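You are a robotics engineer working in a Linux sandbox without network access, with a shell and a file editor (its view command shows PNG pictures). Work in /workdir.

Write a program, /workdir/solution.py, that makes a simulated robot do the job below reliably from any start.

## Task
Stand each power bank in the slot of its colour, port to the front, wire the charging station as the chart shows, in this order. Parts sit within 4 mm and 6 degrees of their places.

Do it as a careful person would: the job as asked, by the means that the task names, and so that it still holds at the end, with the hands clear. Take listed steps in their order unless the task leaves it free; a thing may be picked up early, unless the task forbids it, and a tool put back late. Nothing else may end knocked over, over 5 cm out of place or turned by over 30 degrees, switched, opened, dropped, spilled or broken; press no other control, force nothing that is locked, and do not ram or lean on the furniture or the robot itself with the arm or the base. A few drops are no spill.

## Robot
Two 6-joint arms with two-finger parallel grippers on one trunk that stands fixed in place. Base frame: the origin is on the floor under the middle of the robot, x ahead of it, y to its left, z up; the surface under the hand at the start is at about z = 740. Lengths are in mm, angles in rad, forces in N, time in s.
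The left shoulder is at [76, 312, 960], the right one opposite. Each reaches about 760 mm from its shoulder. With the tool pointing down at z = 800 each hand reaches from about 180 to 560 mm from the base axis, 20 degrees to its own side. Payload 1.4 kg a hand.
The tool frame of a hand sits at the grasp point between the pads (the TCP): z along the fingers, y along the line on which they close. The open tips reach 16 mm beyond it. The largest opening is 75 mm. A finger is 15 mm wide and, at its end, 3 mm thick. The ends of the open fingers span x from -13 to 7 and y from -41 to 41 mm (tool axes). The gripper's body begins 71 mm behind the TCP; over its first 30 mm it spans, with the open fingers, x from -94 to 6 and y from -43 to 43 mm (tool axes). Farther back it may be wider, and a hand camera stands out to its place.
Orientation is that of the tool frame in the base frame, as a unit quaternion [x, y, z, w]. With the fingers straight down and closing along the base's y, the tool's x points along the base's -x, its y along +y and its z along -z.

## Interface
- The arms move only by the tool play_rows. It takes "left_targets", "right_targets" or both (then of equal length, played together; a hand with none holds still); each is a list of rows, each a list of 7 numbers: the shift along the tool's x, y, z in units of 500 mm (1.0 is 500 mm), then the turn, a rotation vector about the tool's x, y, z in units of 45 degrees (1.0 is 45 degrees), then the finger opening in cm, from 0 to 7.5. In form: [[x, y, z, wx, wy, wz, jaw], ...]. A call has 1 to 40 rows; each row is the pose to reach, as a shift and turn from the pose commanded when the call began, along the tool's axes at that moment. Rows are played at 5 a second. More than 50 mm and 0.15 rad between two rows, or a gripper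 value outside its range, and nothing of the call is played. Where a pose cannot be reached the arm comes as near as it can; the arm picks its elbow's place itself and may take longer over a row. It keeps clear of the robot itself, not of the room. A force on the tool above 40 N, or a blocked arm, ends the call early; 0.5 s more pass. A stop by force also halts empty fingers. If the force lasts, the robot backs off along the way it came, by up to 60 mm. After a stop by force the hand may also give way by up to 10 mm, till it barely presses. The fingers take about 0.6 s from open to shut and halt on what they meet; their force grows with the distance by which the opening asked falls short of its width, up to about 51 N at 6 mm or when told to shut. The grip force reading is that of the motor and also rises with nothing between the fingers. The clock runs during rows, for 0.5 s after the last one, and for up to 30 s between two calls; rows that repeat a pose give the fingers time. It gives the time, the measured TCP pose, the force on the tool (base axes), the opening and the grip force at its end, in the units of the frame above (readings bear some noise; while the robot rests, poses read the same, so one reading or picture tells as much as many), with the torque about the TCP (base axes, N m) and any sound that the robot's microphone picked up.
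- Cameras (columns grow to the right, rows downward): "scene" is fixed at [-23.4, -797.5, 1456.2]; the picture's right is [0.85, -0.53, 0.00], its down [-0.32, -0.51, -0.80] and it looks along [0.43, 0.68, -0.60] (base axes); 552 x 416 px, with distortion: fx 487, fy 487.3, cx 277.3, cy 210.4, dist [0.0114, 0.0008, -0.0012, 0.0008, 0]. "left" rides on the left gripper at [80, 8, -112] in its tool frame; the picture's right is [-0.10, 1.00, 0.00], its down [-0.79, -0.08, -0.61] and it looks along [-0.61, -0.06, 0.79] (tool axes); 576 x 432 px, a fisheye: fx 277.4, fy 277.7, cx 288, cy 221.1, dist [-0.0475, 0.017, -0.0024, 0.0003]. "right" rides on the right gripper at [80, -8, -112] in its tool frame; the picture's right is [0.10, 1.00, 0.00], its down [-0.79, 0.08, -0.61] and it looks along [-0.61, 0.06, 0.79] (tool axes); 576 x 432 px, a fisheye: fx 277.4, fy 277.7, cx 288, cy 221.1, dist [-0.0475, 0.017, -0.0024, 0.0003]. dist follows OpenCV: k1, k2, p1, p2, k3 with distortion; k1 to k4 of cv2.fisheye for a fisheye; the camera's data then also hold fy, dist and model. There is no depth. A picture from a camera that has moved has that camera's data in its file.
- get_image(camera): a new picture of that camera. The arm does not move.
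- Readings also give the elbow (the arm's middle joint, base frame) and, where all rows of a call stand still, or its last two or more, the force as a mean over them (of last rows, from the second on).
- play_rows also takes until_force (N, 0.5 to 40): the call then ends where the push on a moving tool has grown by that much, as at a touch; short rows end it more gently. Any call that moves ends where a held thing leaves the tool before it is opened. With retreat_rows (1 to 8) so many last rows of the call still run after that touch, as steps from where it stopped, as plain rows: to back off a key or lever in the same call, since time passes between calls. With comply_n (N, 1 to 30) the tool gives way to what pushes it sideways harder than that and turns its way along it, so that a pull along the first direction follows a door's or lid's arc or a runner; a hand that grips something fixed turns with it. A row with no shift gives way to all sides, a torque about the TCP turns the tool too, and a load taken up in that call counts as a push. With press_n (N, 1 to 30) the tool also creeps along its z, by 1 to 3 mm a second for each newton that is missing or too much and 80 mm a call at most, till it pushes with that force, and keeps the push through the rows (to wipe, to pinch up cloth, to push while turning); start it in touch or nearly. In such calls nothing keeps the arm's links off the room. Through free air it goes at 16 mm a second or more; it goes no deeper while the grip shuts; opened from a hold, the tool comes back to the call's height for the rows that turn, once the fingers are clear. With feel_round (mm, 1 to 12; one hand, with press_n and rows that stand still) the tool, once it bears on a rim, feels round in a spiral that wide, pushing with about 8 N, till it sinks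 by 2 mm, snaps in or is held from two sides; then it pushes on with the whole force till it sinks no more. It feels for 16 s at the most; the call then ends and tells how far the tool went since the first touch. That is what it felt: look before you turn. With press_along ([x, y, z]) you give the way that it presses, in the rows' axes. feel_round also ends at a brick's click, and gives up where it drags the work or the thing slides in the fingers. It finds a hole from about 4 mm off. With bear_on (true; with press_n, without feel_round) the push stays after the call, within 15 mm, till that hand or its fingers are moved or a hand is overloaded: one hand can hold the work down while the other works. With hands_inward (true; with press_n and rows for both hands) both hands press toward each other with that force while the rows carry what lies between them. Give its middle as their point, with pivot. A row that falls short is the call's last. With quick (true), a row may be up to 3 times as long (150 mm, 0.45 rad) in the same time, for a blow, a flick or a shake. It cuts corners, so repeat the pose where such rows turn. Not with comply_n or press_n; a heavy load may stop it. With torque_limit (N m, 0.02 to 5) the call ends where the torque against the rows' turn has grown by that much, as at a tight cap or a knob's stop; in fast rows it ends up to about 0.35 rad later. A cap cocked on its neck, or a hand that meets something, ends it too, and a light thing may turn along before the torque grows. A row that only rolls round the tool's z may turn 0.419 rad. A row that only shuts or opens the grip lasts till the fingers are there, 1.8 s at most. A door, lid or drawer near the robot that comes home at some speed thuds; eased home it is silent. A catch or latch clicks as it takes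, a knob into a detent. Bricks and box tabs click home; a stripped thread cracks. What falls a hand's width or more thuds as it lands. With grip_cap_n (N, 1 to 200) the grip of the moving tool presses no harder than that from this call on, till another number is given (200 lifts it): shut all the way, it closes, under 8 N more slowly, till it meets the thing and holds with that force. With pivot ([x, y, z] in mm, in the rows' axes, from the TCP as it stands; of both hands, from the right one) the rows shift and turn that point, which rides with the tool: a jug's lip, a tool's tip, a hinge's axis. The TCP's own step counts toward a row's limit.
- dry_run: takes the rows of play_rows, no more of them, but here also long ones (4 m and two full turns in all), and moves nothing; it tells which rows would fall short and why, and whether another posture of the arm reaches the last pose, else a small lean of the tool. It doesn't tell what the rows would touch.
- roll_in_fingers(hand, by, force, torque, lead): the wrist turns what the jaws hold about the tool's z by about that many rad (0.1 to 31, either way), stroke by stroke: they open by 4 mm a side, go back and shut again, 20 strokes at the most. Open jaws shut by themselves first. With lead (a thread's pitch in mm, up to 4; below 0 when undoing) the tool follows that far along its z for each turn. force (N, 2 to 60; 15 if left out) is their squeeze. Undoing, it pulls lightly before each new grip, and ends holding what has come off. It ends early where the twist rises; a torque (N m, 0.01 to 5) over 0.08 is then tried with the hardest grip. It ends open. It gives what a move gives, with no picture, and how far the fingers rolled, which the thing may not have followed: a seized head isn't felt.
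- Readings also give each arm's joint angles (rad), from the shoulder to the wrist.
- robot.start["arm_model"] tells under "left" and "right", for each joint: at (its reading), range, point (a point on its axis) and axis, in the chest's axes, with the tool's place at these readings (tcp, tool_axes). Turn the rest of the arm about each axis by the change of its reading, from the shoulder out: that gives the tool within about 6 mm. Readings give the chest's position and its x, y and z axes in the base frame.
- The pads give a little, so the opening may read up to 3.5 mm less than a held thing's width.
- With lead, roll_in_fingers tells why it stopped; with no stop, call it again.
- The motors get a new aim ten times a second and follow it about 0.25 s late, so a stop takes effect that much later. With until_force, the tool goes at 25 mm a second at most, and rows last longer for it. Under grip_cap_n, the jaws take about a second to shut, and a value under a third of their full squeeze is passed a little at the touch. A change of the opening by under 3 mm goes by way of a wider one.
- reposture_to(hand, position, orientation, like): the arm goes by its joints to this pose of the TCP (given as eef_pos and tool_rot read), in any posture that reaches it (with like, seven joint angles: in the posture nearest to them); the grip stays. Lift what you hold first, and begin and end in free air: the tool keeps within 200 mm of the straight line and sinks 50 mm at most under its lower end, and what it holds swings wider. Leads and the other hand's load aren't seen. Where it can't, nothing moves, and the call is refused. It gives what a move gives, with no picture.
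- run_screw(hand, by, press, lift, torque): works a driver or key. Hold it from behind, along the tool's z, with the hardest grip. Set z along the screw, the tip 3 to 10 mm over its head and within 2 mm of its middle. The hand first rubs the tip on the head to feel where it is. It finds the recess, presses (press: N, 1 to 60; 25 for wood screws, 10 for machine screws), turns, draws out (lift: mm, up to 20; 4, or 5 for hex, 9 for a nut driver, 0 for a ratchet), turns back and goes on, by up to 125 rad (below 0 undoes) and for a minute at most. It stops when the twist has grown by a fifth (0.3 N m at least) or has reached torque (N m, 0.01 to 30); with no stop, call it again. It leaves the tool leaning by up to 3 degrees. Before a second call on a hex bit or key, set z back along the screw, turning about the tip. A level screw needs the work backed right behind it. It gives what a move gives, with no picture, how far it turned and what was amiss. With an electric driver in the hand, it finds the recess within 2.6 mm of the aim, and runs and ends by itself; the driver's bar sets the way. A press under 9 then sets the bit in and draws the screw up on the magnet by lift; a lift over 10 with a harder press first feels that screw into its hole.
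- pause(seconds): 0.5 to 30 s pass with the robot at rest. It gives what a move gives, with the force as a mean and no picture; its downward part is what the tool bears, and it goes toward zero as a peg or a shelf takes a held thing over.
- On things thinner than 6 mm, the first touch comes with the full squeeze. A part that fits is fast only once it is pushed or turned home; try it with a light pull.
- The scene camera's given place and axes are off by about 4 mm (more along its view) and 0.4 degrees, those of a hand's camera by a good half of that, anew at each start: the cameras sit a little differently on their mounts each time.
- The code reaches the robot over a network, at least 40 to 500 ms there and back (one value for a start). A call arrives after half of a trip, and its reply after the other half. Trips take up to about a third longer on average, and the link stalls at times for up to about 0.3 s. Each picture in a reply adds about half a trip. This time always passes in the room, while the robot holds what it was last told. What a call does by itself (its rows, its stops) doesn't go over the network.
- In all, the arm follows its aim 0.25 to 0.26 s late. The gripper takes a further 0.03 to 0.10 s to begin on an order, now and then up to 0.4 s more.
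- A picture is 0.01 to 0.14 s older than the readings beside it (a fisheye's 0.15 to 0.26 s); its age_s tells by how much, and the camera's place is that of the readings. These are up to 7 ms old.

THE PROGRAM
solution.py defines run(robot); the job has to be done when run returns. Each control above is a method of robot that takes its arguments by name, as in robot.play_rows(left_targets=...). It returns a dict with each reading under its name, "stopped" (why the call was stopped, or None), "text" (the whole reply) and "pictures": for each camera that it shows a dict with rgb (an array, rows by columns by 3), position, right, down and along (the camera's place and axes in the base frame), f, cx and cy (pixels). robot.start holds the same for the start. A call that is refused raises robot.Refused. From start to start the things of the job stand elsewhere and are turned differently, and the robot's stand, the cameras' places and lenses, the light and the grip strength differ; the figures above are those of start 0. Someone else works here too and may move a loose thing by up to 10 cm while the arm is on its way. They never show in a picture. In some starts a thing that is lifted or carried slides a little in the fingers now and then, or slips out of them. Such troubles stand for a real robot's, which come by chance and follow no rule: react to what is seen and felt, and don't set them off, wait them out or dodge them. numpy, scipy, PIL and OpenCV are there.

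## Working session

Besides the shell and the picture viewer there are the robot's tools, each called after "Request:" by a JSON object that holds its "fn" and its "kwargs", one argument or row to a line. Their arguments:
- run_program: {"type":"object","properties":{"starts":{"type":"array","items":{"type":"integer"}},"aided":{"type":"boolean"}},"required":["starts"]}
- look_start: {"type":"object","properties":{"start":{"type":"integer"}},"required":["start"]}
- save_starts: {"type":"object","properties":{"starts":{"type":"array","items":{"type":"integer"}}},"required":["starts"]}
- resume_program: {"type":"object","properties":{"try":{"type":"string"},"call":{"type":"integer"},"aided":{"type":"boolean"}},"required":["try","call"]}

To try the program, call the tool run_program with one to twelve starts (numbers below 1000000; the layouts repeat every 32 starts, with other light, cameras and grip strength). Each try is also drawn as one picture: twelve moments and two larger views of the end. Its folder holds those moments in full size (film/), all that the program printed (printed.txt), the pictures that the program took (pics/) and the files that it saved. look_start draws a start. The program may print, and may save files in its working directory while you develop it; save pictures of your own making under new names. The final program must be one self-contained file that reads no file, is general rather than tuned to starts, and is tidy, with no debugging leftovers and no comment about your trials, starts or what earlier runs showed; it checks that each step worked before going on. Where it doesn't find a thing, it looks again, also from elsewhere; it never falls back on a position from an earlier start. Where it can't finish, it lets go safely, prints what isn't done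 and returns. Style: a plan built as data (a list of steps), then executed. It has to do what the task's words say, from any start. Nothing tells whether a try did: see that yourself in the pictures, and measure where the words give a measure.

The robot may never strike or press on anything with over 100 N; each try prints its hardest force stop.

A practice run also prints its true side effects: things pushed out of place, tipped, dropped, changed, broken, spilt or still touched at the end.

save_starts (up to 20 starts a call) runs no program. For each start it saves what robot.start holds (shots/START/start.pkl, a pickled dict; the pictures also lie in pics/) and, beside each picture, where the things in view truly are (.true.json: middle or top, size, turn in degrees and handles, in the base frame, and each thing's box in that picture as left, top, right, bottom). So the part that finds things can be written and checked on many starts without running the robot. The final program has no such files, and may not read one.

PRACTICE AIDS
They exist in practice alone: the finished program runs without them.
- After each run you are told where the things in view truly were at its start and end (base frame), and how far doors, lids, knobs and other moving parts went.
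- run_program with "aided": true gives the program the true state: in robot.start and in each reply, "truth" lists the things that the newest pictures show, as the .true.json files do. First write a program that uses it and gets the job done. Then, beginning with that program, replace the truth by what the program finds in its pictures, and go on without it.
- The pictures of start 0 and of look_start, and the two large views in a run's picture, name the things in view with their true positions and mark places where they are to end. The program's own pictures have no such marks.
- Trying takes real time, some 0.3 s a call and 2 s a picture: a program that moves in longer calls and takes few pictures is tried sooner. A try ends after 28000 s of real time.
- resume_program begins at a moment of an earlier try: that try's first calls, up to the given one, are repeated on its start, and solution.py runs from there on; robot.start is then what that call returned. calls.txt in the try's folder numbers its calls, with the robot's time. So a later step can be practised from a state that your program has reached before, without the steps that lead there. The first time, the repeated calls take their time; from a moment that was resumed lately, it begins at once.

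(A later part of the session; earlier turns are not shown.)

```bash
cd /workdir && cat src/60_sight.py src/70_ways.py
```

```text
# ---------------------------------------------------------------- finding things in a picture

PLAIN_PORT = 0.22
FARTHEST = 1100.0               # nothing of the job lies farther from the robot
TABLE_COLOUR = np.array([200.0, 190, 150])
LEAST_INK = {"red": 0.15, "green": 0.08, "blue": 0.1, "yellow": 0.17}


def corners(box):
    """Points on the edges of a box."""
    return grid(*np.linspace(box[0], box[1], 3).T)


class View:
    """A picture, where its camera stood, and the colours in it, judged against the table's."""

    def __init__(self, picture, camera):
        self.picture, self.camera = picture, camera
        self.station = None                 # the station's pose, if it shows
        spots = self.pixels(grid(np.arange(260, 700, 15), np.arange(-560, 600, 15), [TABLE]))
        spots = spots[picture.shows(spots)]
        samples = picture.nearest(picture.rgb, spots) if len(spots) > 20 else TABLE_COLOUR[None]
        warmth = (samples[:, 0] - samples[:, 2]) / (samples.sum(1) + 30)
        usual = (warmth > np.percentile(warmth, 30)) | (len(samples) == 1)
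        table = np.median(samples[usual], 0)
        inks = ink_maps(cv2.GaussianBlur(picture.rgb, (0, 0), 0.7) * (TABLE_COLOUR / np.maximum(table, 10)))
        light = ink_maps(TABLE_COLOUR)[4] - inks[..., 4]
        self.strengths = {ink: inks[..., INKS.index(ink)] / least for ink, least in LEAST_INK.items()}
        self.masks = {ink: strength > 1 for ink, strength in self.strengths.items()}
        coloured = np.any(list(self.masks.values()), 0)
        self.masks["dark"] = (light < -0.2) & ~coloured
        self.masks["pale"] = (inks[..., 5] > -0.03) & (light > -0.1) & ~coloured
        self.masks["bare"] = (np.abs(inks[..., 5] + 0.088) < 0.045) & (light > -0.2) & ~coloured

    def pixels(self, points):
        return self.picture.project(apply(inv(self.camera), points))

    def on_level(self, pixels, height):
        """Where the rays through these pixels meet the level so high above the table."""
        rays = self.picture.rays(pixels) @ self.camera[:3, :3].T
        lengths = (TABLE + height - self.camera[2, 3]) / np.minimum(rays[:, 2], -1e-3)
        return self.camera[:3, 3] + rays * lengths[:, None]

    def outline_of(self, T, boxes, margin):
        """A mask of these boxes, grown by `margin` mm, in the frame T."""
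        mask = np.zeros(self.picture.clear.shape, np.uint8)
        for box in boxes:
            points = apply(inv(self.camera) @ T, corners(box + [[-margin], [margin]]))
            points = points[points[:, 2] > 1]
            if len(points) > 2:
                hull = cv2.convexHull(np.round(self.picture.project(points)).astype(np.int32))
                cv2.fillConvexPoly(mask, hull, 1)
        return mask > 0

    def off_table(self, station):
        """A mask of all that lies beyond the table's top."""
        rows, columns = np.mgrid[:self.picture.size[1]:4, :self.picture.size[0]:4]
        places = apply(inv(station), self.on_level(np.c_[columns.ravel(), rows.ravel()] + 1.5, 0))[:, :2]
        outside = ((places < TABLE_TOP[0] + (-5, 8)) | (places > TABLE_TOP[1] - 8)).any(1)
        return cv2.resize(outside.reshape(rows.shape).astype(np.uint8), self.picture.clear.shape[::-1],
                          interpolation=cv2.INTER_NEAREST) > 0

    def rate(self, layer, probes, weights, places, unknown):
        """For each place (x, y, heading) on the table, the weighted sum of a layer at the probes."""
        cos, sin = np.cos(places[:, 2:]), np.sin(places[:, 2:])
        x, y, z = probes.T
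        pixels = self.pixels(np.stack([places[:, :1] + cos * x - sin * y, places[:, 1:2] + sin * x + cos * y,
                                       0 * cos + z + TABLE], -1))
        return np.where(self.picture.shows(pixels), self.picture.nearest(layer, pixels), unknown) @ weights

    def fit(self, shape, T, covariance, reaches=(6, 4, 2, 2)):
        """Fits a shape that lies near the pose T; the fit's pose is in the base frame."""
        fit = fit_shape(self.picture, shape, inv(self.camera) @ T, covariance, reaches)
        fit.pose = self.camera @ fit.pose
        return fit


def soft(mask, blur):
    return cv2.GaussianBlur(mask.astype(np.float32), (0, 0), blur)


def place_pose(place, height=0.0):
    return pose((place[0], place[1], TABLE + height), rz(place[2]))


def spot_station(view):
    """The likeliest pose of the station, by the colours of its parts."""
    probes = {ink: grid([10, 50, 90], [y - 14, y + 14], [25]) for ink, y in SLOTS.items()}
    layers = {ink: soft(ndimage.binary_dilation(view.masks[ink], iterations=3), 2) for ink in SLOTS}
    probes.update(pale=grid([10, 75], [-200, -130, -90, -30, 30, 90], [65]),
                  dark=grid([10, 50, 95], [-282, -242], [65]),
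                  bare=grid([-25], [-260, -165, -60, 0, 60, 150, 250], [0]))
    layers.update({ink: soft(view.masks[ink], 2) for ink in ("pale", "dark", "bare")})
    best = np.array([500.0, 20, 0])
    for steps in (grid(np.arange(-130, 131, 10), np.arange(-260, 261, 10), np.arange(-16, 17, 4) * DEG),
                  grid(np.arange(-10, 11, 2), np.arange(-10, 11, 2), np.arange(-4, 4.1, 1) * DEG)):
        places = best + steps
        scores = sum(view.rate(layers[ink], points, np.ones(len(points)), places, 0.4)
                     for ink, points in probes.items())
        best = places[scores.argmax()]
    return place_pose(best)


def spot_chart(views, station):
    """The likeliest pose of the chart's foot, by the leads that are drawn on it."""
    turn = np.linspace(0, np.pi, 11)
    probes = {ink: apply(CHART_LEAN, np.c_[0 * turn, (a + b + (a - b) * np.cos(turn)) / 2,
                                           163 - (160 - low) * np.abs(np.sin(turn)) ** 0.75])
              for ink, (a, b, low) in CHART_LINES.items()}
    layers = []
    for view in views:
        view = copy.copy(view)
        view.picture = view.picture.without(view.outline_of(station, np.r_[STATION.boxes, GAPS], 2))
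        for ink, points in probes.items():
            mask = view.masks[ink] & (view.picture.clear > 0)
            thin = mask & ~ndimage.binary_opening(mask, np.ones((7, 7)))
            layers.append((view, points, ndimage.distance_transform_edt(~thin)))
    best = np.r_[apply(station, (220, 0, 0))[:2], heading(station)]
    for step, count, width in ((16, 8, 8), (5, 4, 4), (1.5, 3, 2)):
        span = np.arange(-count, count + 1) * step
        places = best + grid(span, span, span * 0.2 * DEG)
        scores = sum(view.rate(np.exp(-distance / width), points, np.ones(len(points)), places, 0.3)
                     for view, points, distance in layers)
        best = places[scores.argmax()]
    return place_pose(best)


def thick_spots(view, mask, height, least, most, spacing):
    """Places above the table where the mask is between `least` and `most` mm in radius."""
    depth = cv2.distanceTransform((mask & (view.picture.clear > 0)).astype(np.uint8), cv2.DIST_L2, 5)
    depth = cv2.GaussianBlur(depth, (0, 0), 1.0)
    rows, columns = np.nonzero((depth == cv2.dilate(depth, np.ones((5, 5), np.uint8))) & (depth > 1.3))
    if not len(rows):
        return []
    points = view.on_level(np.c_[columns, rows], height)
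    radii = depth[rows, columns] * np.linalg.norm(points - view.camera[:3, 3], axis=1) / view.picture.focal[0]
    spots = []
    for i in np.argsort(-radii):
        if least < radii[i] < most and np.hypot(*points[i, :2]) < FARTHEST \
                and all(np.linalg.norm(points[i] - p) > spacing for p in spots):
            spots.append(points[i])
    return spots


def spot_bank(view, bank, hidden):
    """The best fit of this bank anywhere on the table in the view, or None."""
    mask = view.masks[bank.ink] & ~hidden
    tint = (view.strengths[bank.ink] > 0.2) & ndimage.binary_dilation(mask, iterations=25) & ~hidden
    layer = 0.4 * soft(mask, 1.0) + 0.6 * soft(tint, 1.0) + 0.5 * hidden
    coarse = grid(np.arange(-36, 37, 9), np.arange(-36, 37, 9), np.arange(0, 180, 7.5) * DEG)
    fine = grid(np.arange(-8, 9, 2), np.arange(-8, 9, 2), np.arange(-8, 9, 2) * DEG)
    fits = []
    for stance, share, found in ((ON_EDGE[0], 0.55, 25), (FLAT[0], 0.68, 36), (ON_END[0], 0.68, 36)):
        size, guesses = np.abs(stance @ BANK), []
        inside = grid(np.linspace(-0.46, 0.46, 7), [-0.4, 0.4], [0.07, 0.5, 0.95]) * size
        for spot in thick_spots(view, mask, size[2] / 2, 7, 45, 30)[:3]:
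            places = np.r_[spot[:2], 0] + coarse
            places = places[view.rate(layer, inside, np.ones(len(inside)), places, 0.5).argmax()] + fine
            scores = view.rate(layer, inside, np.ones(len(inside)), places, 0.5)
            guesses.append(places[scores > scores.max() - 0.3].mean(0))
        if has_fallen(bank) and abs(upright(bank)[1][2] - size[2]) < 1:
            guesses.append(np.r_[bank.pose[:2, 3], heading(upright(bank)[0])])
        doubt = spread(np.abs([10, 10, 2] @ stance), np.abs([1, 1, 10] @ stance))
        for guess in guesses:
            for twist in (0, -12, 12, -24, 24):
                T = place_pose(guess, size[2] / 2) @ pose(axes=rz(twist * DEG) @ stance)
                fit = view.fit(bank.shape, T, doubt, (10, 7, 4, 2, 2))
                if fit.share > share and fit.found > found:
                    fits.append(fit)
                if not 0.3 < fit.share < 0.8:
                    break
    return max(fits, key=lambda fit: fit.found * fit.share, default=None)


class Silhouette:
    """What a view shows of a bank. `alike` marks where other things of its colour show."""

    def __init__(self, view, ink, hidden, alike):
        self.view, self.alike = view, alike
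        mask = view.masks[ink] & ~alike & (view.picture.clear > 0)
        solid = ndimage.binary_opening(view.strengths[ink] > 0.45, np.ones((7, 7)))
        self.layer = np.maximum(soft(solid * (1 - 0.3 * alike), 1.0), 0.25 * hidden)
        self.rays = np.zeros((0, 3))
        for spot in thick_spots(view, mask, 25, 5, 45, 30)[:1]:
            solid &= ~alike & (view.picture.clear > 0)
            parts = ndimage.label(solid)[0]
            pixels = np.argwhere(mask & solid)[:, ::-1]
            pixels = pixels[np.linalg.norm(view.on_level(pixels, 25) - spot, axis=1) < 40]
            pixels = np.argwhere(np.isin(parts, view.picture.nearest(parts, pixels)))[:, ::-1]
            self.rays = view.picture.rays(pixels[::len(pixels) // 80 + 1]) @ view.camera[:3, :3].T

    def rate(self, places, axes):
        """For poses of the bank, from 0 to 1: how much of it lies on the silhouette, and how much of that it covers."""
        probes = places[:, None] + grid(np.linspace(-1, 1, 5), [-1, 1], [-1, 0, 1]) * (BANK / 2 - 3) @ axes.swapaxes(1, 2)
        pixels, picture = self.view.pixels(probes), self.view.picture
        inside = np.where(picture.shows(pixels), picture.nearest(self.layer, pixels), 0.8).mean(1)
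        eyes, ways = (self.view.camera[:3, 3] - places)[:, None] @ axes, self.rays @ axes + 1e-9
        middles, halves = -eyes / ways, (BANK / 2 + 1) / np.abs(ways)
        covered = ((middles - halves).max(2) < (middles + halves).min(2)).mean(1)
        lowest = probes[..., 2].min(1) - TABLE
        return (inside + covered) / 2 - np.maximum(0, -lowest) / 60 - np.maximum(0, lowest - 5) / 1500


def spot_tumbled(silhouettes, shape, others):
    """The fit of a bank that best suits these silhouettes, however it lies; `others` are fits that compete."""
    def rate(places, axes):
        return np.mean([one.rate(places, axes) for one in silhouettes], 0)

    view, way, random = copy.copy(silhouettes[-1].view), silhouettes[-1].rays.mean(0), np.random.default_rng(0)
    places = view.on_level(view.pixels(view.camera[:3, 3] + way), random.uniform(10, 90, 4000))
    axes = Rotation.from_quat(random.normal(size=(4000, 4))).as_matrix()
    best = np.argsort(-rate(places, axes))[:40]
    for step in (12, 10, 8, 6, 4, 3, 2, 1.5, 1):
        steps = step * random.normal(size=(1600, 6)) * (np.arange(1600) >= 40)[:, None]
        places = np.tile(places[best], (40, 1)) + 0.7 * steps[:, :3]
        axes = np.tile(axes[best], (40, 1, 1)) @ Rotation.from_rotvec(steps[:, 3:] * DEG).as_matrix()
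        scores = rate(places, axes)
        best = 40 * scores.reshape(40, 40).argmax(0) + np.arange(40)
    view.picture = view.picture.without(silhouettes[-1].alike)
    fits = others + [view.fit(shape, pose(places[i], axes[i]), spread(2, 2), (5, 3, 2, 2))
                     for i in best[np.argsort(-scores[best])[:8]]]
    poses = np.array([fit.pose for fit in fits])
    scores = rate(poses[:, :3, 3], poses[:, :3, :3]) + [0.05 * fit.share for fit in fits]
    return fits[scores.argmax()] if scores.max() > 0.88 else None


def spot_slotted(view, bank, guesses):
    """The best fit of a bank that is in a slot, near one of these poses, or None."""
    shape, top = slotted_bank_shape(bank.ink), grid(np.linspace(-44, 44, 9), [-6, 0, 6], [BANK[2] / 2])
    fits = []
    for T in guesses:
        fit = view.fit(shape, T, spread((3, 2, 3), (1, 3, 1)))
        pixels = view.pixels(apply(fit.pose, top))
        tinted = view.picture.nearest(view.strengths[bank.ink], pixels[view.picture.shows(pixels)]) > 0.2
        if fit.share > 0.55 and fit.found > 15 and len(tinted) > 9 and tinted.mean() > 0.9:
            fits.append(fit)
    return max(fits, key=lambda fit: fit.share, default=None)


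def spot_port(view, ink, T):
    """Looks for the port on the end of a bank that faces along the -x of T.

    Returns how plainly it shows (0 to 1) and its place across and up that end; None if that isn't in view.
    """
    eye = apply(inv(T), view.camera[:3, 3]) - BANK_PORT
    ys, zs = np.arange(-8.5, 8.6, 0.5), np.arange(-13, 17.1, 0.5)
    pixels = view.pixels(apply(T, BANK_PORT + grid([0], ys, zs))).reshape(len(ys), len(zs), 2)
    if np.linalg.norm(eye) > min(330, -eye[0] / 0.4) or not view.picture.shows(pixels).all():
        return None
    strength = ink_maps(view.picture.colours(pixels))[..., INKS.index(ink)]
    usual = np.median(strength, axis=1, keepdims=True)
    if np.median(usual) < LEAST_INK[ink]:
        return None
    lack = np.clip((usual - strength) / np.median(usual), -0.2, 1).astype(np.float32)
    patch = cv2.blur(lack, (7, 19), borderType=cv2.BORDER_CONSTANT)
    plain = patch - np.maximum(np.roll(patch, 10, 1), np.roll(patch, -10, 1)).clip(0)
    i, j = np.unravel_index(plain.argmax(), plain.shape)
    weights = np.clip(lack - 0.2, 0, 0.5) * (np.abs(zs - zs[j]) < 4.5) + 1e-9
    return plain[i, j], weights.sum(1) @ ys / weights.sum(), weights.sum(0) @ zs / weights.sum()


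def is_upside_down(view, T):
    """Tells if the larger line of lettering plainly shows below the smaller on the broad side of a bank at T."""
    eye, zs = apply(inv(T), view.camera[:3, 3]), np.arange(-17, 17.1, 0.5)
    pixels = view.pixels(apply(T, grid(np.arange(-20, 21), [np.sign(eye[1]) * BANK[1] / 2], zs)))
    if np.linalg.norm(eye) > min(330, abs(eye[1]) / 0.5) or not view.picture.shows(pixels).all():
        return False
    light = np.log(view.picture.colours(pixels.reshape(-1, len(zs), 2)).min(2).mean(0) + 20)
    lines = np.convolve(light, np.r_[np.full(4, -1 / 8), np.zeros(6), np.full(9, 1 / 9), np.zeros(6), np.full(4, -1 / 8)],
                        "valid")
    lower, upper = max(zip(lines, lines[25:]), key=sum)
    DBG.append((round(lower, 3), round(upper, 3)))
    return upper > 0.01 and lower > 1.3 * upper + 0.02


DBG = []
PLUG_PROBES = np.r_[np.c_[grid([-10, -5, 0, 5, 10], [-3, 0, 3], [5]), np.ones(15)],
                    np.c_[grid([-16, -20, -25, -30], [0], [4]), np.full(4, 2.0)],
                    np.c_[grid([19, 22, 25], [0], [4]), np.full(3, -2.0)],
                    np.c_[grid([-8, 8], [-14, 14], [4]), np.full(4, -1.0)],
                    np.c_[grid([-22], [-9, 9], [4]), np.full(2, -1.5)]]


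def fit_plug(view, kinds, ink, T):
    """The best (kind, fit) of a plug that lies near this pose, flat or on its edge."""
    fits = [(kind, view.fit(plug_shape(kind, ink), T @ pose(axes=rx(roll)),
                            spread((4, 3, 3), (3, 6, 6)), (5, 3, 2, 2)))
            for kind in kinds for roll in (0, np.pi / 2)[:1 if kind == "round" else 2]]
    return max(fits, key=lambda pair: pair[1].share - 0.1 * abs(pair[1].pose[2, 1]))


def spot_plugs(view, kinds, ink, hidden):
    """All plugs of these kinds and this ink that lie in the view, as (kind, fit), the best first."""
    mask = view.masks[ink] & ~hidden
    layer = soft(mask, 0.8)
    around = grid(np.arange(-14, 15, 2), np.arange(-14, 15, 2), np.arange(0, 360, 8) * DEG)
    found = []
    for spot in thick_spots(view, mask, 5, 3.6, 18, 14)[:10]:
        places = around + np.r_[spot[:2], 0]
        scores = view.rate(layer, PLUG_PROBES[:, :3], PLUG_PROBES[:, 3], places, 0.3)
        change = places - places[scores.argmax()]
        rivals = [True, np.cos(change[:, 2]) < -0.5, np.hypot(*change[:, :2].T) > 11]
        fits = [fit_plug(view, kinds, ink, place_pose(places[i], 5))
                for i in [(scores * among).argmax() for among in rivals]
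                if scores[i] > max(12, scores.max() - 7)]
        found += [(kind, fit) for kind, fit in fits if fit.share > 0.55 and fit.found > 15]
    found.sort(key=lambda pair: -pair[1].share)
    return [(kind, fit) for i, (kind, fit) in enumerate(found)
            if all(apart(fit.pose, other.pose) > 12 for _, other in found[:i])]


# ---------------------------------------------------------------- keeping clear, and ways to grip

ROBOT_BODY = np.array([[(-200, -430, 500), (163, 430, 915)], [(-60, 230, 900), (125, 370, 1080)],
                       [(-60, -370, 900), (125, -230, 1080)]], float)
HALF_TURN = pose(axes=rz(np.pi))
REGRIP = 6.0                    # what a grip costs more if the thing must be set down again


class Room:
    """Boxes that the hand keeps clear of: a list of (pose, boxes in that frame)."""

    def __init__(self, groups):
        self.groups = []
        for T, boxes in groups:
            self.add(T, boxes)

    def add(self, T, boxes):
        self.groups.append((inv(T), boxes.mean(1), (boxes[:, 1] - boxes[:, 0]) / 2))

    def clearance(self, T, balls):
        points, least = apply(T, balls[:, :3]), np.inf
        for into, middles, halves in self.groups:
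            beyond = np.abs(apply(into, points)[:, None] - middles) - halves
            distance = np.linalg.norm(np.maximum(beyond, 0), axis=2) + np.minimum(beyond.max(2), 0)
            least = min(least, (distance.min(1) - balls[:, 3]).min())
        return least


def over_table(T, balls):
    return (apply(T, balls[:, :3])[:, 2] - balls[:, 3]).min() - TABLE


def thing_balls(thing, T=np.eye(4)):
    """Points on a thing, in the frame that its pose T is given in."""
    points = np.concatenate([grid(*[np.linspace(a, b, 2 + int((b - a) / 15)) for a, b in box.T])
                             for box in thing.shape.boxes[:2]])
    return np.c_[apply(T, points), np.zeros(len(points))]


def bearing(arm, point):
    return np.arctan2(*(point - SHOULDERS[arm.hand])[1::-1])


def leant(arm, T, most=60):
    """Joint angles for the tool at T, leant outward about its fingertips as far as that needs; or None."""
    tip = apply(T, FINGERTIP)
    out = rz(bearing(arm, tip))
    for lean in range(0, most + 1, 10):
        axes = out @ ry(-lean * DEG) @ out.T @ T[:3, :3]
        q = arm.joints_for(pose(tip - axes @ FINGERTIP, axes))
        if q is not None:
            return q
    return None


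def raised(arm, q, height):
    """A posture with the fingers so much higher, leant outward and drawn in as far as that needs."""
    T, out = lifted(arm.tool_at(q), height), rz(q[0])
    for lean, inward in sorted(grid(np.arange(0, 61, 10), np.arange(-40, 201, 20)),
                               key=lambda pair: pair[0] + abs(pair[1])):
        found = arm.joints_for(pose(T[:3, 3] - inward * out[:, 0], out @ ry(-lean * DEG) @ out.T @ T[:3, :3]))
        if found is not None:
            return found
    return q


def swing(postures, step=40):
    """Joint angles from one posture to the next, gentle at the end."""
    path = []
    for a, b in zip(postures, postures[1:]):
        count = int(max(np.linalg.norm((b - a) * LEVERS), 330 * np.abs(b - a).max()) / step) + 1
        path.extend(np.linspace(a, b, count + 1)[1:])
    before = path[-2] if len(path) > 1 else postures[0]
    return path[:-1] + [before + (path[-1] - before) * part for part in (0.6, 0.9, 1.0)]


def viewpoint(target, yaw, lean, distance):
    """A pose of the tool from which its camera has a free view of the target."""
    axes = tool_axes(yaw, lean)
    return pose(target - axes @ (EYE + distance * np.array([-0.3, 0, 0.954])), axes)


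def upright(thing, T=None):
    """A frame on the thing with z as near to up as may be and y across it, and its size in that frame."""
    T = thing.pose if T is None else T
    turn = max(ON_EDGE + FLAT + ON_END * thing.is_bank, key=lambda one: T[2, :3] @ one[:, 2])
    return T @ pose(axes=turn), thing.size @ np.abs(turn).round()


def has_fallen(thing, T=None):
    T = thing.pose if T is None else T
    return thing.is_bank and T is not None and T[2, 2] < np.abs(T[2, :2]).max()


def merit(axes):
    """How near a bank that is turned so has come to standing: 2 upright, 1 on its end, else 0."""
    return 2 * (axes[2, 2] > 0.7) + (abs(axes[2, 0]) > 0.7)


def best_stance(thing, hold):
    """The best way to turn a held thing for setting it down, with the hand still above it.

    A bank that lay flat or upside down comes to stand on its end, and from there upright. A plug that is held
    by its broad sides is tilted, so that it drops flat.
    """
    stances = ON_EDGE * int(abs(hold[1, 1]) > 0.7)
    if thing.is_bank:
        stances = sorted(stances + ON_END + FLAT, key=merit, reverse=True)
    else:
        stances += [rx(roll * DEG) for roll in (-40, 40, -140, 140)]
    return min(stances, key=lambda stance: max(stance[2] @ hold[2, :3], -0.54))


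def levelled(thing, T, eye=None):
    """A pose made level if it nearly is; and moved along the line of sight from `eye` to rest on the table."""
    frame, size = upright(thing, T)
    above, place = frame[2, 3] - TABLE - size[2] / 2, frame[:3, 3]
    if frame[2, 2] < np.cos((9 if above < 4 else 5) * DEG):
        return T
    if eye is not None and above < 4:
        place = place - (place - eye) * above / (place - eye)[2]
    return pose(place, rz(heading(frame))) @ inv(frame) @ T


def squared(hold):
    """How a thing lies in the hand once the pads have shut on it, if it lay at `hold` before."""
    k = 1 + np.abs(hold[1, 1:3]).argmax()
    turn = Rotation.align_vectors([[0, np.sign(hold[1, k]), 0]], [hold[:3, k]])[0].as_matrix()
    return pose(hold[:3, 3] * [1, 0, 1], turn @ hold[:3, :3])


def excess(thing, hold, opening):
    """How much wider the shut fingers stand than they should on a thing that lies in them so."""
    return opening + 1 - np.abs(hold[1, :3]) @ thing.size


@dataclass
class Grip:
    """A way to take a thing: the tool's pose in the thing's upright frame, and the opening beforehand."""
    tool: np.ndarray
    opening: float
    spare: float                # room between each open finger and the thing
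    cost: float


def fingers_on(point, axes, opening):
    """The tool's pose with the fingertips' middle over a point and their lowest corner level with it."""
    corners = grid([FINGER[0, 1], FINGER_BACK], [-opening / 2 - 3, opening / 2 + 3], [0]) @ axes.T
    return pose(point - corners[:, 2].min() * UP - axes @ FINGERTIP, axes)


@functools.cache
def plug_grips(*size):
    grips = []
    for back, skew, lean, roll, spare in grid([0, 1], [0, -15, 15, -30, 30], [33, 28, 40, 20, 0, -20, -35, 45],
                                              [0, -7, 7], [7, 4]):
        axes = rx(roll * DEG) @ tool_axes((180 * back + skew) * DEG, lean * DEG)
        opening = (2 * spare + size[1] + 12 * abs(np.sin(skew * DEG))) / np.cos(skew * DEG)
        cost = 1.5 * back + abs(skew) / 10 + abs(roll) / 4 + abs(lean - 33) / 20 + (7 - spare) / 2
        grips.append(Grip(fingers_on(np.array([-1.0, 0, -size[2] / 2]), axes, opening), opening, spare, cost))
    return sorted(grips, key=lambda grip: grip.cost)


@functools.cache
def bank_grips(fallen, *size):
    """A fallen bank is best gripped with a strong lean: it can then be given a quarter turn."""
    leans = {43: 0, 50: 0, 37: 1, -43: 1, 20: 1, 0: 1} if fallen else {15: 0, 0: 0.75, 30: 0.75, 42: 1.35, -15: 1.5}
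    grips = []
    for back, lean, along, gap, skew, roll, shallow in grid([0, 1], list(leans), [0, -15, 15, -30, 30], [24, 16, 10],
                                                            [0, -15, 15, -30, 30], [0, -10, 10, -20, 20],
                                                            [0, 6][:1 + (size[2] == BANK[1])]):
        axes = rx(roll * DEG) @ tool_axes((180 * back + skew) * DEG, lean * DEG)
        tip = np.array([along, 0.0, size[2] / 2 - max(18, 0.36 * size[2]) + shallow])
        opening = size[1] + gap + 0.5 * abs(skew) + 0.3 * abs(roll)
        cost = leans[lean] + (along / 15) ** 2 + (24 - gap) / 8 + abs(skew) / 3 + abs(roll) / 2 + shallow / 3
        if opening <= WIDE_OPEN and abs(along) < 0.4 * size[0]:
            grips.append(Grip(pose(tip - axes @ FINGERTIP, axes), opening, gap / 2, cost))
    return sorted(grips, key=lambda grip: grip.cost)
```

```bash
cd /workdir && cat src/80_job.py
```

```text
# ---------------------------------------------------------------- looking and moving about

PARKED = {"left": np.array([25, -12, 95, 72, 0, 0]) * DEG, "right": np.array([-25, -12, 95, 72, 0, 0]) * DEG}
FIRST_VIEWS = [(30, 40, -15, 25, 350), (20, 150, -60, 25, 330), (20, 260, 0, 10, 320)]   # x, y, yaw, lean, range
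SEARCH_SPOTS = np.r_[grid([-120], [-480, -300, -120, 60, 240, 420]), grid([50, 230], [-480, 420]),
                     [(230, 250), (150, -330), (150, 0)]]
LEVELS = [70, 100, 140, 190, 260, 330]      # heights at which the fingertips may travel
CELL = 4.0


class Workplace:
    """The two arms, the station, and what is known of the loose things."""

    def __init__(self, robot):
        self.link, self.bearings = Link(robot), Bearings()
        self.arms = {hand: Arm(self.link, hand, self.bearings) for hand in SHOULDERS}
        self.banks = {ink: Thing("bank", ink) for ink in SLOTS}
        self.leads = {ink: [Thing("large", ink), Thing("small", ink)] for ink in LEAST_INK}
        self.leads["dark"] = [Thing("round", "dark"), Thing("round", "dark")]
        self.cells = np.stack(np.meshgrid(*[np.arange(*span, CELL) for span in TABLE_TOP.T], [0], indexing="ij"),
                              -1)[:, :, 0]
        self.bare = np.zeros(self.cells.shape[:2], bool)        # where the table was last seen empty
        self.last_places = {}                                   # about where things are whose pose is lost
        self.station_known = self.surveyed = False
        self.chart = pose((200, 0, 0))                          # in the station's frame
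        self.active = None

    @property
    def station(self):
        return self.bearings.station

    def things(self):
        return list(self.banks.values()) + [plug for lead in self.leads.values() for plug in lead]

    def partner(self, plug):
        return next(other for other in self.leads[plug.ink] if other is not plug)

    def slot(self, bank):
        return self.station @ pose(IN_SLOT + (0, SLOTS[bank.ink], 0))

    def place_of(self, thing):
        return self.last_places.get(thing) if thing.pose is None else thing.pose[:3, 3]

    def lose(self, thing, place):
        """Notes that a thing now lies somewhere near this place."""
        thing.pose, thing.silhouettes, self.last_places[thing] = None, [], np.r_[place[:2], TABLE]

    def port_y(self, port):
        if port in HUB_PORTS:
            return HUB_PORTS[port][1]
        return OTHER_PORTS[port] if port in OTHER_PORTS else SLOTS[port.split()[0]]

    def mouth(self, port):
        """A frame in the mouth of a port, with x pointing into it."""
        if port.endswith("bank"):
            return self.banks[port.split()[0]].pose @ pose(BANK_PORT)
        return self.station @ pose((0, self.port_y(port), PORT_HEIGHT))

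    def home(self, thing):
        return self.slot(thing) if thing.is_bank else self.mouth(thing.port) @ pose((-thing.size[0] / 2, 0, 0))

    def local(self, point):
        return apply(inv(self.station), point)

    def standing(self, *ignored):
        """The things that stand in the way: banks, and plugs that are in their ports."""
        held = [arm.held for arm in self.arms.values()]
        return [thing for thing in self.things() if thing.pose is not None and (thing.is_bank or thing.placed)
                and thing not in ignored and thing not in held]

    def obstacles(self, *ignored):
        """What stands on the table, as (pose, boxes in that frame)."""
        chart = self.station @ self.chart
        return [(self.station, STATION.boxes), (chart @ CHART_LEAN, CHART_BOARD), (chart, CHART_FOOT)] \
            + [(thing.pose, thing.shape.boxes[:3]) for thing in self.standing(*ignored)]

    def room(self, *ignored):
        known = self.obstacles(*ignored) + [(self.station, np.r_[RACK, WALL])] if self.station_known else []
        return Room([(np.eye(4), ROBOT_BODY)] + known)

    def is_bare(self, points):
        cells = np.round((self.local(points)[:, :2] - TABLE_TOP[0]) / CELL).astype(int)
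        return ((cells >= 0) & (cells < self.bare.shape)).all() and self.bare[cells[:, 0], cells[:, 1]].all()

    # ---- moving

    def balls(self, arm, opening=None):
        opening = max(arm.jaw, arm.opening) if opening is None else opening
        if arm.held is None:
            return hand_balls(opening)
        return np.r_[hand_balls(arm.opening), thing_balls(arm.held, arm.hold)]

    def use(self, arm):
        """Gets the other arm out of the way."""
        if self.active not in (None, arm):
            self.move(self.active, PARKED[self.active.hand], rest=0)
        self.active = arm

    def move(self, arm, q, jaw=None, rest=3, height=0):
        """Takes the arm through free air to these joint angles, by the lowest clear way above `height`."""
        room, balls, start = self.room(), self.balls(arm, max(arm.jaw, jaw or 0)), arm.joints

        def gap(posture):
            T = arm.tool_at(posture)
            return min(room.clearance(T, balls), over_table(T, balls))

        def tip(posture):
            return apply(arm.tool_at(posture), FINGERTIP)

        def wanted(posture):
            return min(25, *[least + 0.35 * np.hypot(*(tip(posture) - place)[:2]) for place, least in ends])

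        def climb(posture, level):
            rise = TABLE + level - tip(posture)[2]
            return [posture] + [raised(arm, posture, part) for part in np.arange(rise, 5, -90)[::-1]]

        ends = [(tip(end), gap(end) - 3) for end in (start, q)]
        tethered = arm.held is not None and not arm.held.is_bank and self.partner(arm.held).placed
        ways = []
        for level in [height] + [level for level in LEVELS[:3 if tethered else None] if level > height]:
            path = swing(climb(start, level) + climb(q, level)[::-1])
            gaps = np.array([gap(posture) for posture in path])
            shortfall = max(0, ([wanted(posture) for posture in path] - gaps).max())
            if gaps.min() > min(6, ends[0][1], ends[1][1]) - 4:
                ways.append((shortfall ** 2 / 10 + level / 30, path))
            if ways and shortfall < 3:
                break
        if not ways:
            raise Trouble(f"no clear way for the {arm.hand} arm")
        arm.follow(min(ways, key=lambda way: way[0])[1], rest, jaw)
        if rest and apart(arm.tool, arm.tool_at(q)) > 30:
            arm.play([arm.joints])
            raise Trouble(f"the {arm.hand} arm was held up")

    def park(self):
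        for arm in self.arms.values():
            try:
                self.move(arm, PARKED[arm.hand])
            except Trouble:
                arm.take_aim(PARKED[arm.hand])

    def go(self, arm, T, **options):
        q = arm.reach(T)
        self.use(arm)
        self.move(arm, q, **options)

    # ---- looking

    def look(self, arm):
        """Takes a picture, and takes fresh bearings from the station if it shows."""
        picture = Picture(self.link.call("get_image", camera=arm.hand)["pictures"][arm.hand])
        if arm.mount is None:
            self.find_fingers(arm, picture)
        for part in hand_parts(arm.opening):
            picture.cover(apply(inv(arm.mount), part), 1)
        view = View(picture, arm.camera)
        if not self.station_known:
            station = spot_station(view)
            self.bearings.state[[0, 1, 3]] = *station[:2, 3], heading(station)
        if self.sight_station(arm, view):
            view.station = self.station
        view.camera = arm.camera
        points = apply(self.station, self.cells)
        pixels = view.pixels(points)
        seen = picture.shows(pixels) & (np.linalg.norm(points - view.camera[:3, 3], axis=-1) < 450)
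        self.bare[seen] = picture.nearest(ndimage.binary_erosion(view.masks["bare"]), pixels[seen])
        return view

    def find_fingers(self, arm, picture):
        """Finds how the camera really sits on the hand."""
        given, shape = inv(picture.camera) @ arm.read_pose, finger_shape(arm.opening)
        fit = fit_shape(picture, shape, best_swing(picture, shape, given, 12), spread(2.5, 0.3),
                        (6, 4, 3, 2, 2), given)
        if fit.share < 0.7:
            raise Trouble(f"the {arm.hand} fingers don't show well")
        arm.mount = inv(fit.pose)

    def sight_station(self, arm, view):
        """Fits the station and the banks in its slots to a view, and corrects the bearings by it."""
        banks = [bank for bank in self.banks.values() if bank.placed]
        shape = station_shape(*[(bank.ink, round(self.local(bank.pose[:3, 3])[1], 1)) for bank in banks])
        hidden = np.zeros(view.picture.clear.shape, bool)
        for thing in self.standing(*banks):
            hidden |= view.outline_of(thing.pose, thing.shape.boxes, 2)
        if arm.held is not None:
            hidden |= view.outline_of(arm.tool @ arm.hold, arm.held.shape.boxes, 2)
        picture, before = view.picture.without(hidden), self.station
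        expected, doubt = inv(arm.camera) @ before, self.bearings.doubt(arm)
        unsure = np.sqrt(np.trace(doubt[:3, :3])) > 9
        for rough in (True,) if unsure else (False, True):
            seen = best_swing(picture, shape, expected, 35 if unsure else 15, (-4, -2, 0, 2, 4)) \
                if rough else expected
            fit = fit_shape(picture, shape, seen, 9 * doubt + spread(2, 0.5),
                            (10, 8, 6, 4, 3, 2, 2) if unsure else (6, 4, 2, 2), expected)
            if fit.share > 0.55 and fit.found > (90 if unsure else 40):
                self.bearings.correct(arm, fit)
                self.station_known = True
                for thing in self.things():
                    if thing.pose is not None:
                        thing.pose = self.station @ inv(before) @ thing.pose
                return True
        return False

    def survey(self):
        """Shows both cameras the station from several sides, and notes the things that they see."""
        views = []
        for arm in self.arms.values():
            arm.take_aim(PARKED[arm.hand])
        for hand, side in (("right", -1), ("left", 1)):
            for x, y, yaw, lean, distance in FIRST_VIEWS:
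                station = self.station if self.station_known else pose((480, 0, TABLE))
                try:
                    self.go(self.arms[hand], viewpoint(apply(station, (x, side * y, 0)), side * yaw * DEG,
                                                       lean * DEG, distance), jaw=WIDE_OPEN)
                    views.append(self.look(self.arms[hand]))
                except Trouble:
                    continue
        views = [view for view in views if view.station is not None]
        if len(views) < 3 or any(arm.mount is None for arm in self.arms.values()):
            raise Trouble("the station wasn't found")
        for view in views:
            view.camera, view.station = self.station @ inv(view.station) @ view.camera, self.station
        self.chart = inv(self.station) @ spot_chart(views, self.station)
        for view in views:
            for things in [[bank] for bank in self.banks.values()] + list(self.leads.values()):
                self.spot(view, things, farthest=480)
        self.surveyed = True

    def look_from(self, poses, point, ignored=()):
        """Takes a picture from the first of these (arm, tool pose) that has a free view of the point."""
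        room, balls, blocking = self.room(), hand_balls(WIDE_OPEN), self.room(*ignored)
        for arm, T in poses:
            ray = np.c_[np.linspace(point, apply(T, EYE), 16)[1:], np.zeros(15)]
            if arm.joints_for(T, 2 * DEG) is not None and over_table(T, balls) > 30 \
                    and room.clearance(T, balls) > 20 and blocking.clearance(np.eye(4), ray) > 3:
                with contextlib.suppress(Trouble):
                    self.go(arm, T, jaw=WIDE_OPEN)
                    return self.look(arm)
        return None

    def look_at(self, point, distance=230, turn=0, ignored=(), steep=False):
        """Brings the nearer camera to where it sees this point well, and takes a picture."""
        ways = sorted(grid([0, 60, 120], [-5, 10, 25, 40][not steep:], [0, -30, 30, -60, 60]),
                      key=lambda way: way[0] / 3 + way[1] + abs(way[2] - turn))
        return self.look_from(
            ((arm, viewpoint(point, bearing(arm, point) / 2 + yaw * DEG, lean * DEG, distance + farther))
             for arm in self.nearest_arms(point) for farther, lean, yaw in ways), point, ignored)

    def look_for_port(self, bank):
        """Looks at one end of a bank, to tell which of them has the port."""
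        ways = sorted(grid([0, 1], [0, -20, 20, -40, 40], [30, 40, 20], [210, 270]),
                      key=lambda way: abs(way[1]) + abs(way[2] - 30) + way[3] / 4)
        middle = bank.pose[:3, 3]
        for skipped in range(2):
            poses = [(arm, viewpoint(apply(bank.pose, BANK_PORT * (1 - 2 * back)),
                                     heading(bank.pose) + (180 * back + yaw) * DEG, lean * DEG, distance))
                     for back, yaw, lean, distance in ways[24 * skipped:] for arm in self.nearest_arms(middle)]
            view = self.look_from(poses, middle, [bank])
            if view is None or not self.spot(view, [bank]) or bank.port_seen:
                return

    def nearest_arms(self, point):
        return sorted(self.arms.values(), key=lambda arm: np.linalg.norm(point - SHOULDERS[arm.hand])
                      - 90 * (arm is self.active))

    def hidden(self, view, wanted):
        """The part of a picture that the station, the chart or other things fill."""
        hidden = view.outline_of(self.station, GAPS if wanted[0].ink == "dark" else [], 2)
        if not wanted[0].is_bank:
            hidden |= view.off_table(self.station)
        for T, boxes in self.obstacles(*wanted):
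            hidden |= view.outline_of(T, boxes, 8 if boxes is CHART_BOARD else 2)
        return hidden

    def fit_bank(self, view, bank, hidden):
        """The best fit of a bank: on the table, in its slot, or else, by the latest views, lying anyhow."""
        fits = [spot_bank(view, bank, hidden)]
        if bank.pose is not None and apart(bank.pose, self.slot(bank)) < 25:
            fits.append(spot_slotted(view, bank, [bank.pose, self.slot(bank) @ pose((0, 0, 4), ry(5 * DEG))]))
        fits = sorted(filter(None, fits), key=lambda fit: -fit.share)
        if bank.tries and not (fits and fits[0].share > 0.88):
            alike = view.outline_of(self.station, STATION.boxes[STATION.box_inks == INKS.index(bank.ink)], 2) \
                | view.outline_of(self.station @ self.chart @ CHART_LEAN, CHART_BOARD, 8)
            silhouette = Silhouette(view, bank.ink, hidden, alike)
            if len(silhouette.rays) > 30:
                bank.silhouettes = bank.silhouettes[-2:] + [silhouette]
                fits.insert(0, spot_tumbled(bank.silhouettes, bank.shape, fits))
        return next(filter(None, fits), None)

    def spot(self, view, things, farthest=np.inf):
        """Looks for a bank, or for the loose plugs of a lead, in a view. Returns those that it saw.

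        With `farthest`, only a sighting that is nearer than that and than the last one counts.
        """
        hidden = self.hidden(view, things)
        if things[0].is_bank:
            fit = self.fit_bank(view, things[0], hidden)
            sightings = [] if fit is None else [("bank", fit)]
        else:
            sightings = spot_plugs(view, sorted({plug.kind for plug in things}), things[0].ink, hidden)
        seen = []
        for kind, fit in sightings:
            distance, place = apart(fit.pose, view.camera), apply(inv(self.station), fit.pose[:3, 3])
            alike = [thing for thing in things if thing.kind == kind and thing not in seen]
            if not alike or (np.abs(place[:2] - TABLE_TOP.mean(0)) > np.ptp(TABLE_TOP, axis=0) / 2 + 10).any():
                continue
            thing = min(alike, key=lambda one: 25 if one.pose is None else apart(one.pose, fit.pose))
            if distance < farthest and (farthest == np.inf or thing.pose is None or distance < thing.range):
                thing.pose = self.facing(view, thing, levelled(thing, fit.pose, view.camera[:3, 3]))
                thing.range = distance
                seen.append(thing)
        return seen

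    def facing(self, view, thing, T):
        """Of the poses in which a bank has the same outline, the one that suits its port and its lettering."""
        if not thing.is_bank:
            return T

        def likeness(A, B):
            return np.trace(A[:3, :3].T @ B[:3, :3])

        alike = [T @ turn @ pose(axes=roll) for turn in (np.eye(4), HALF_TURN) for roll in ON_EDGE]
        same = thing.pose is not None and apart(T, thing.pose) < 25 \
            and max(likeness(one, thing.pose) for one in alike) > 2.5
        T = max(alike, key=lambda one: likeness(one, thing.pose if same else self.station))
        thing.port_seen &= bool(same)
        if thing.tries and is_upside_down(view, T):
            T = T @ pose(axes=ON_EDGE[1])
        for one in (T, T @ HALF_TURN):
            port = spot_port(view, thing.ink, one)
            if port is not None and not 0.5 * PLAIN_PORT < port[0] < 1.5 * PLAIN_PORT:
                thing.port_seen = True
                return one if port[0] > PLAIN_PORT else one @ HALF_TURN
        return T

    def spot_at(self, place, things, distance, turn):
        view = self.look_at(place, distance, turn, things)
        return [] if view is None else self.spot(view, things)

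    def find(self, wanted, turn=0):
        """Looks closely at a bank or at loose plugs of a lead; searches the table if they aren't there.

        Returns those of the wanted things that it saw.
        """
        first = wanted[0]
        known = [self.place_of(thing) for thing in wanted if self.place_of(thing) is not None]
        if not first.is_bank and self.partner(first).placed:
            known.append(self.partner(first).pose[:3, 3] * [1, 1, 0] + TABLE * UP - 90 * self.station[:3, 0])
        spots = sorted(apply(self.station, np.c_[SEARCH_SPOTS, np.zeros(len(SEARCH_SPOTS))]),
                       key=lambda spot: np.linalg.norm(spot - (known + [self.station[:3, 3]])[0]))
        looks = [(place, 230 if first.pose is not None else 280, turn) for place in known[:1]]
        looks += [(place, 300, turn + 40) for place in known]
        for place, distance, yaw in looks + [(spot, 300, yaw) for yaw in (turn, -50) for spot in spots]:
            seen = self.spot_at(place, wanted, distance, yaw)
            if seen and all(one.range > 330 or has_fallen(one) or len(one.silhouettes) == 1 for one in seen):
                seen = self.spot_at(min(seen, key=wanted.index).pose[:3, 3], wanted, 230, yaw - 45) or seen
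            if seen:
                return seen
        raise Trouble(f"the {first} wasn't found")
```

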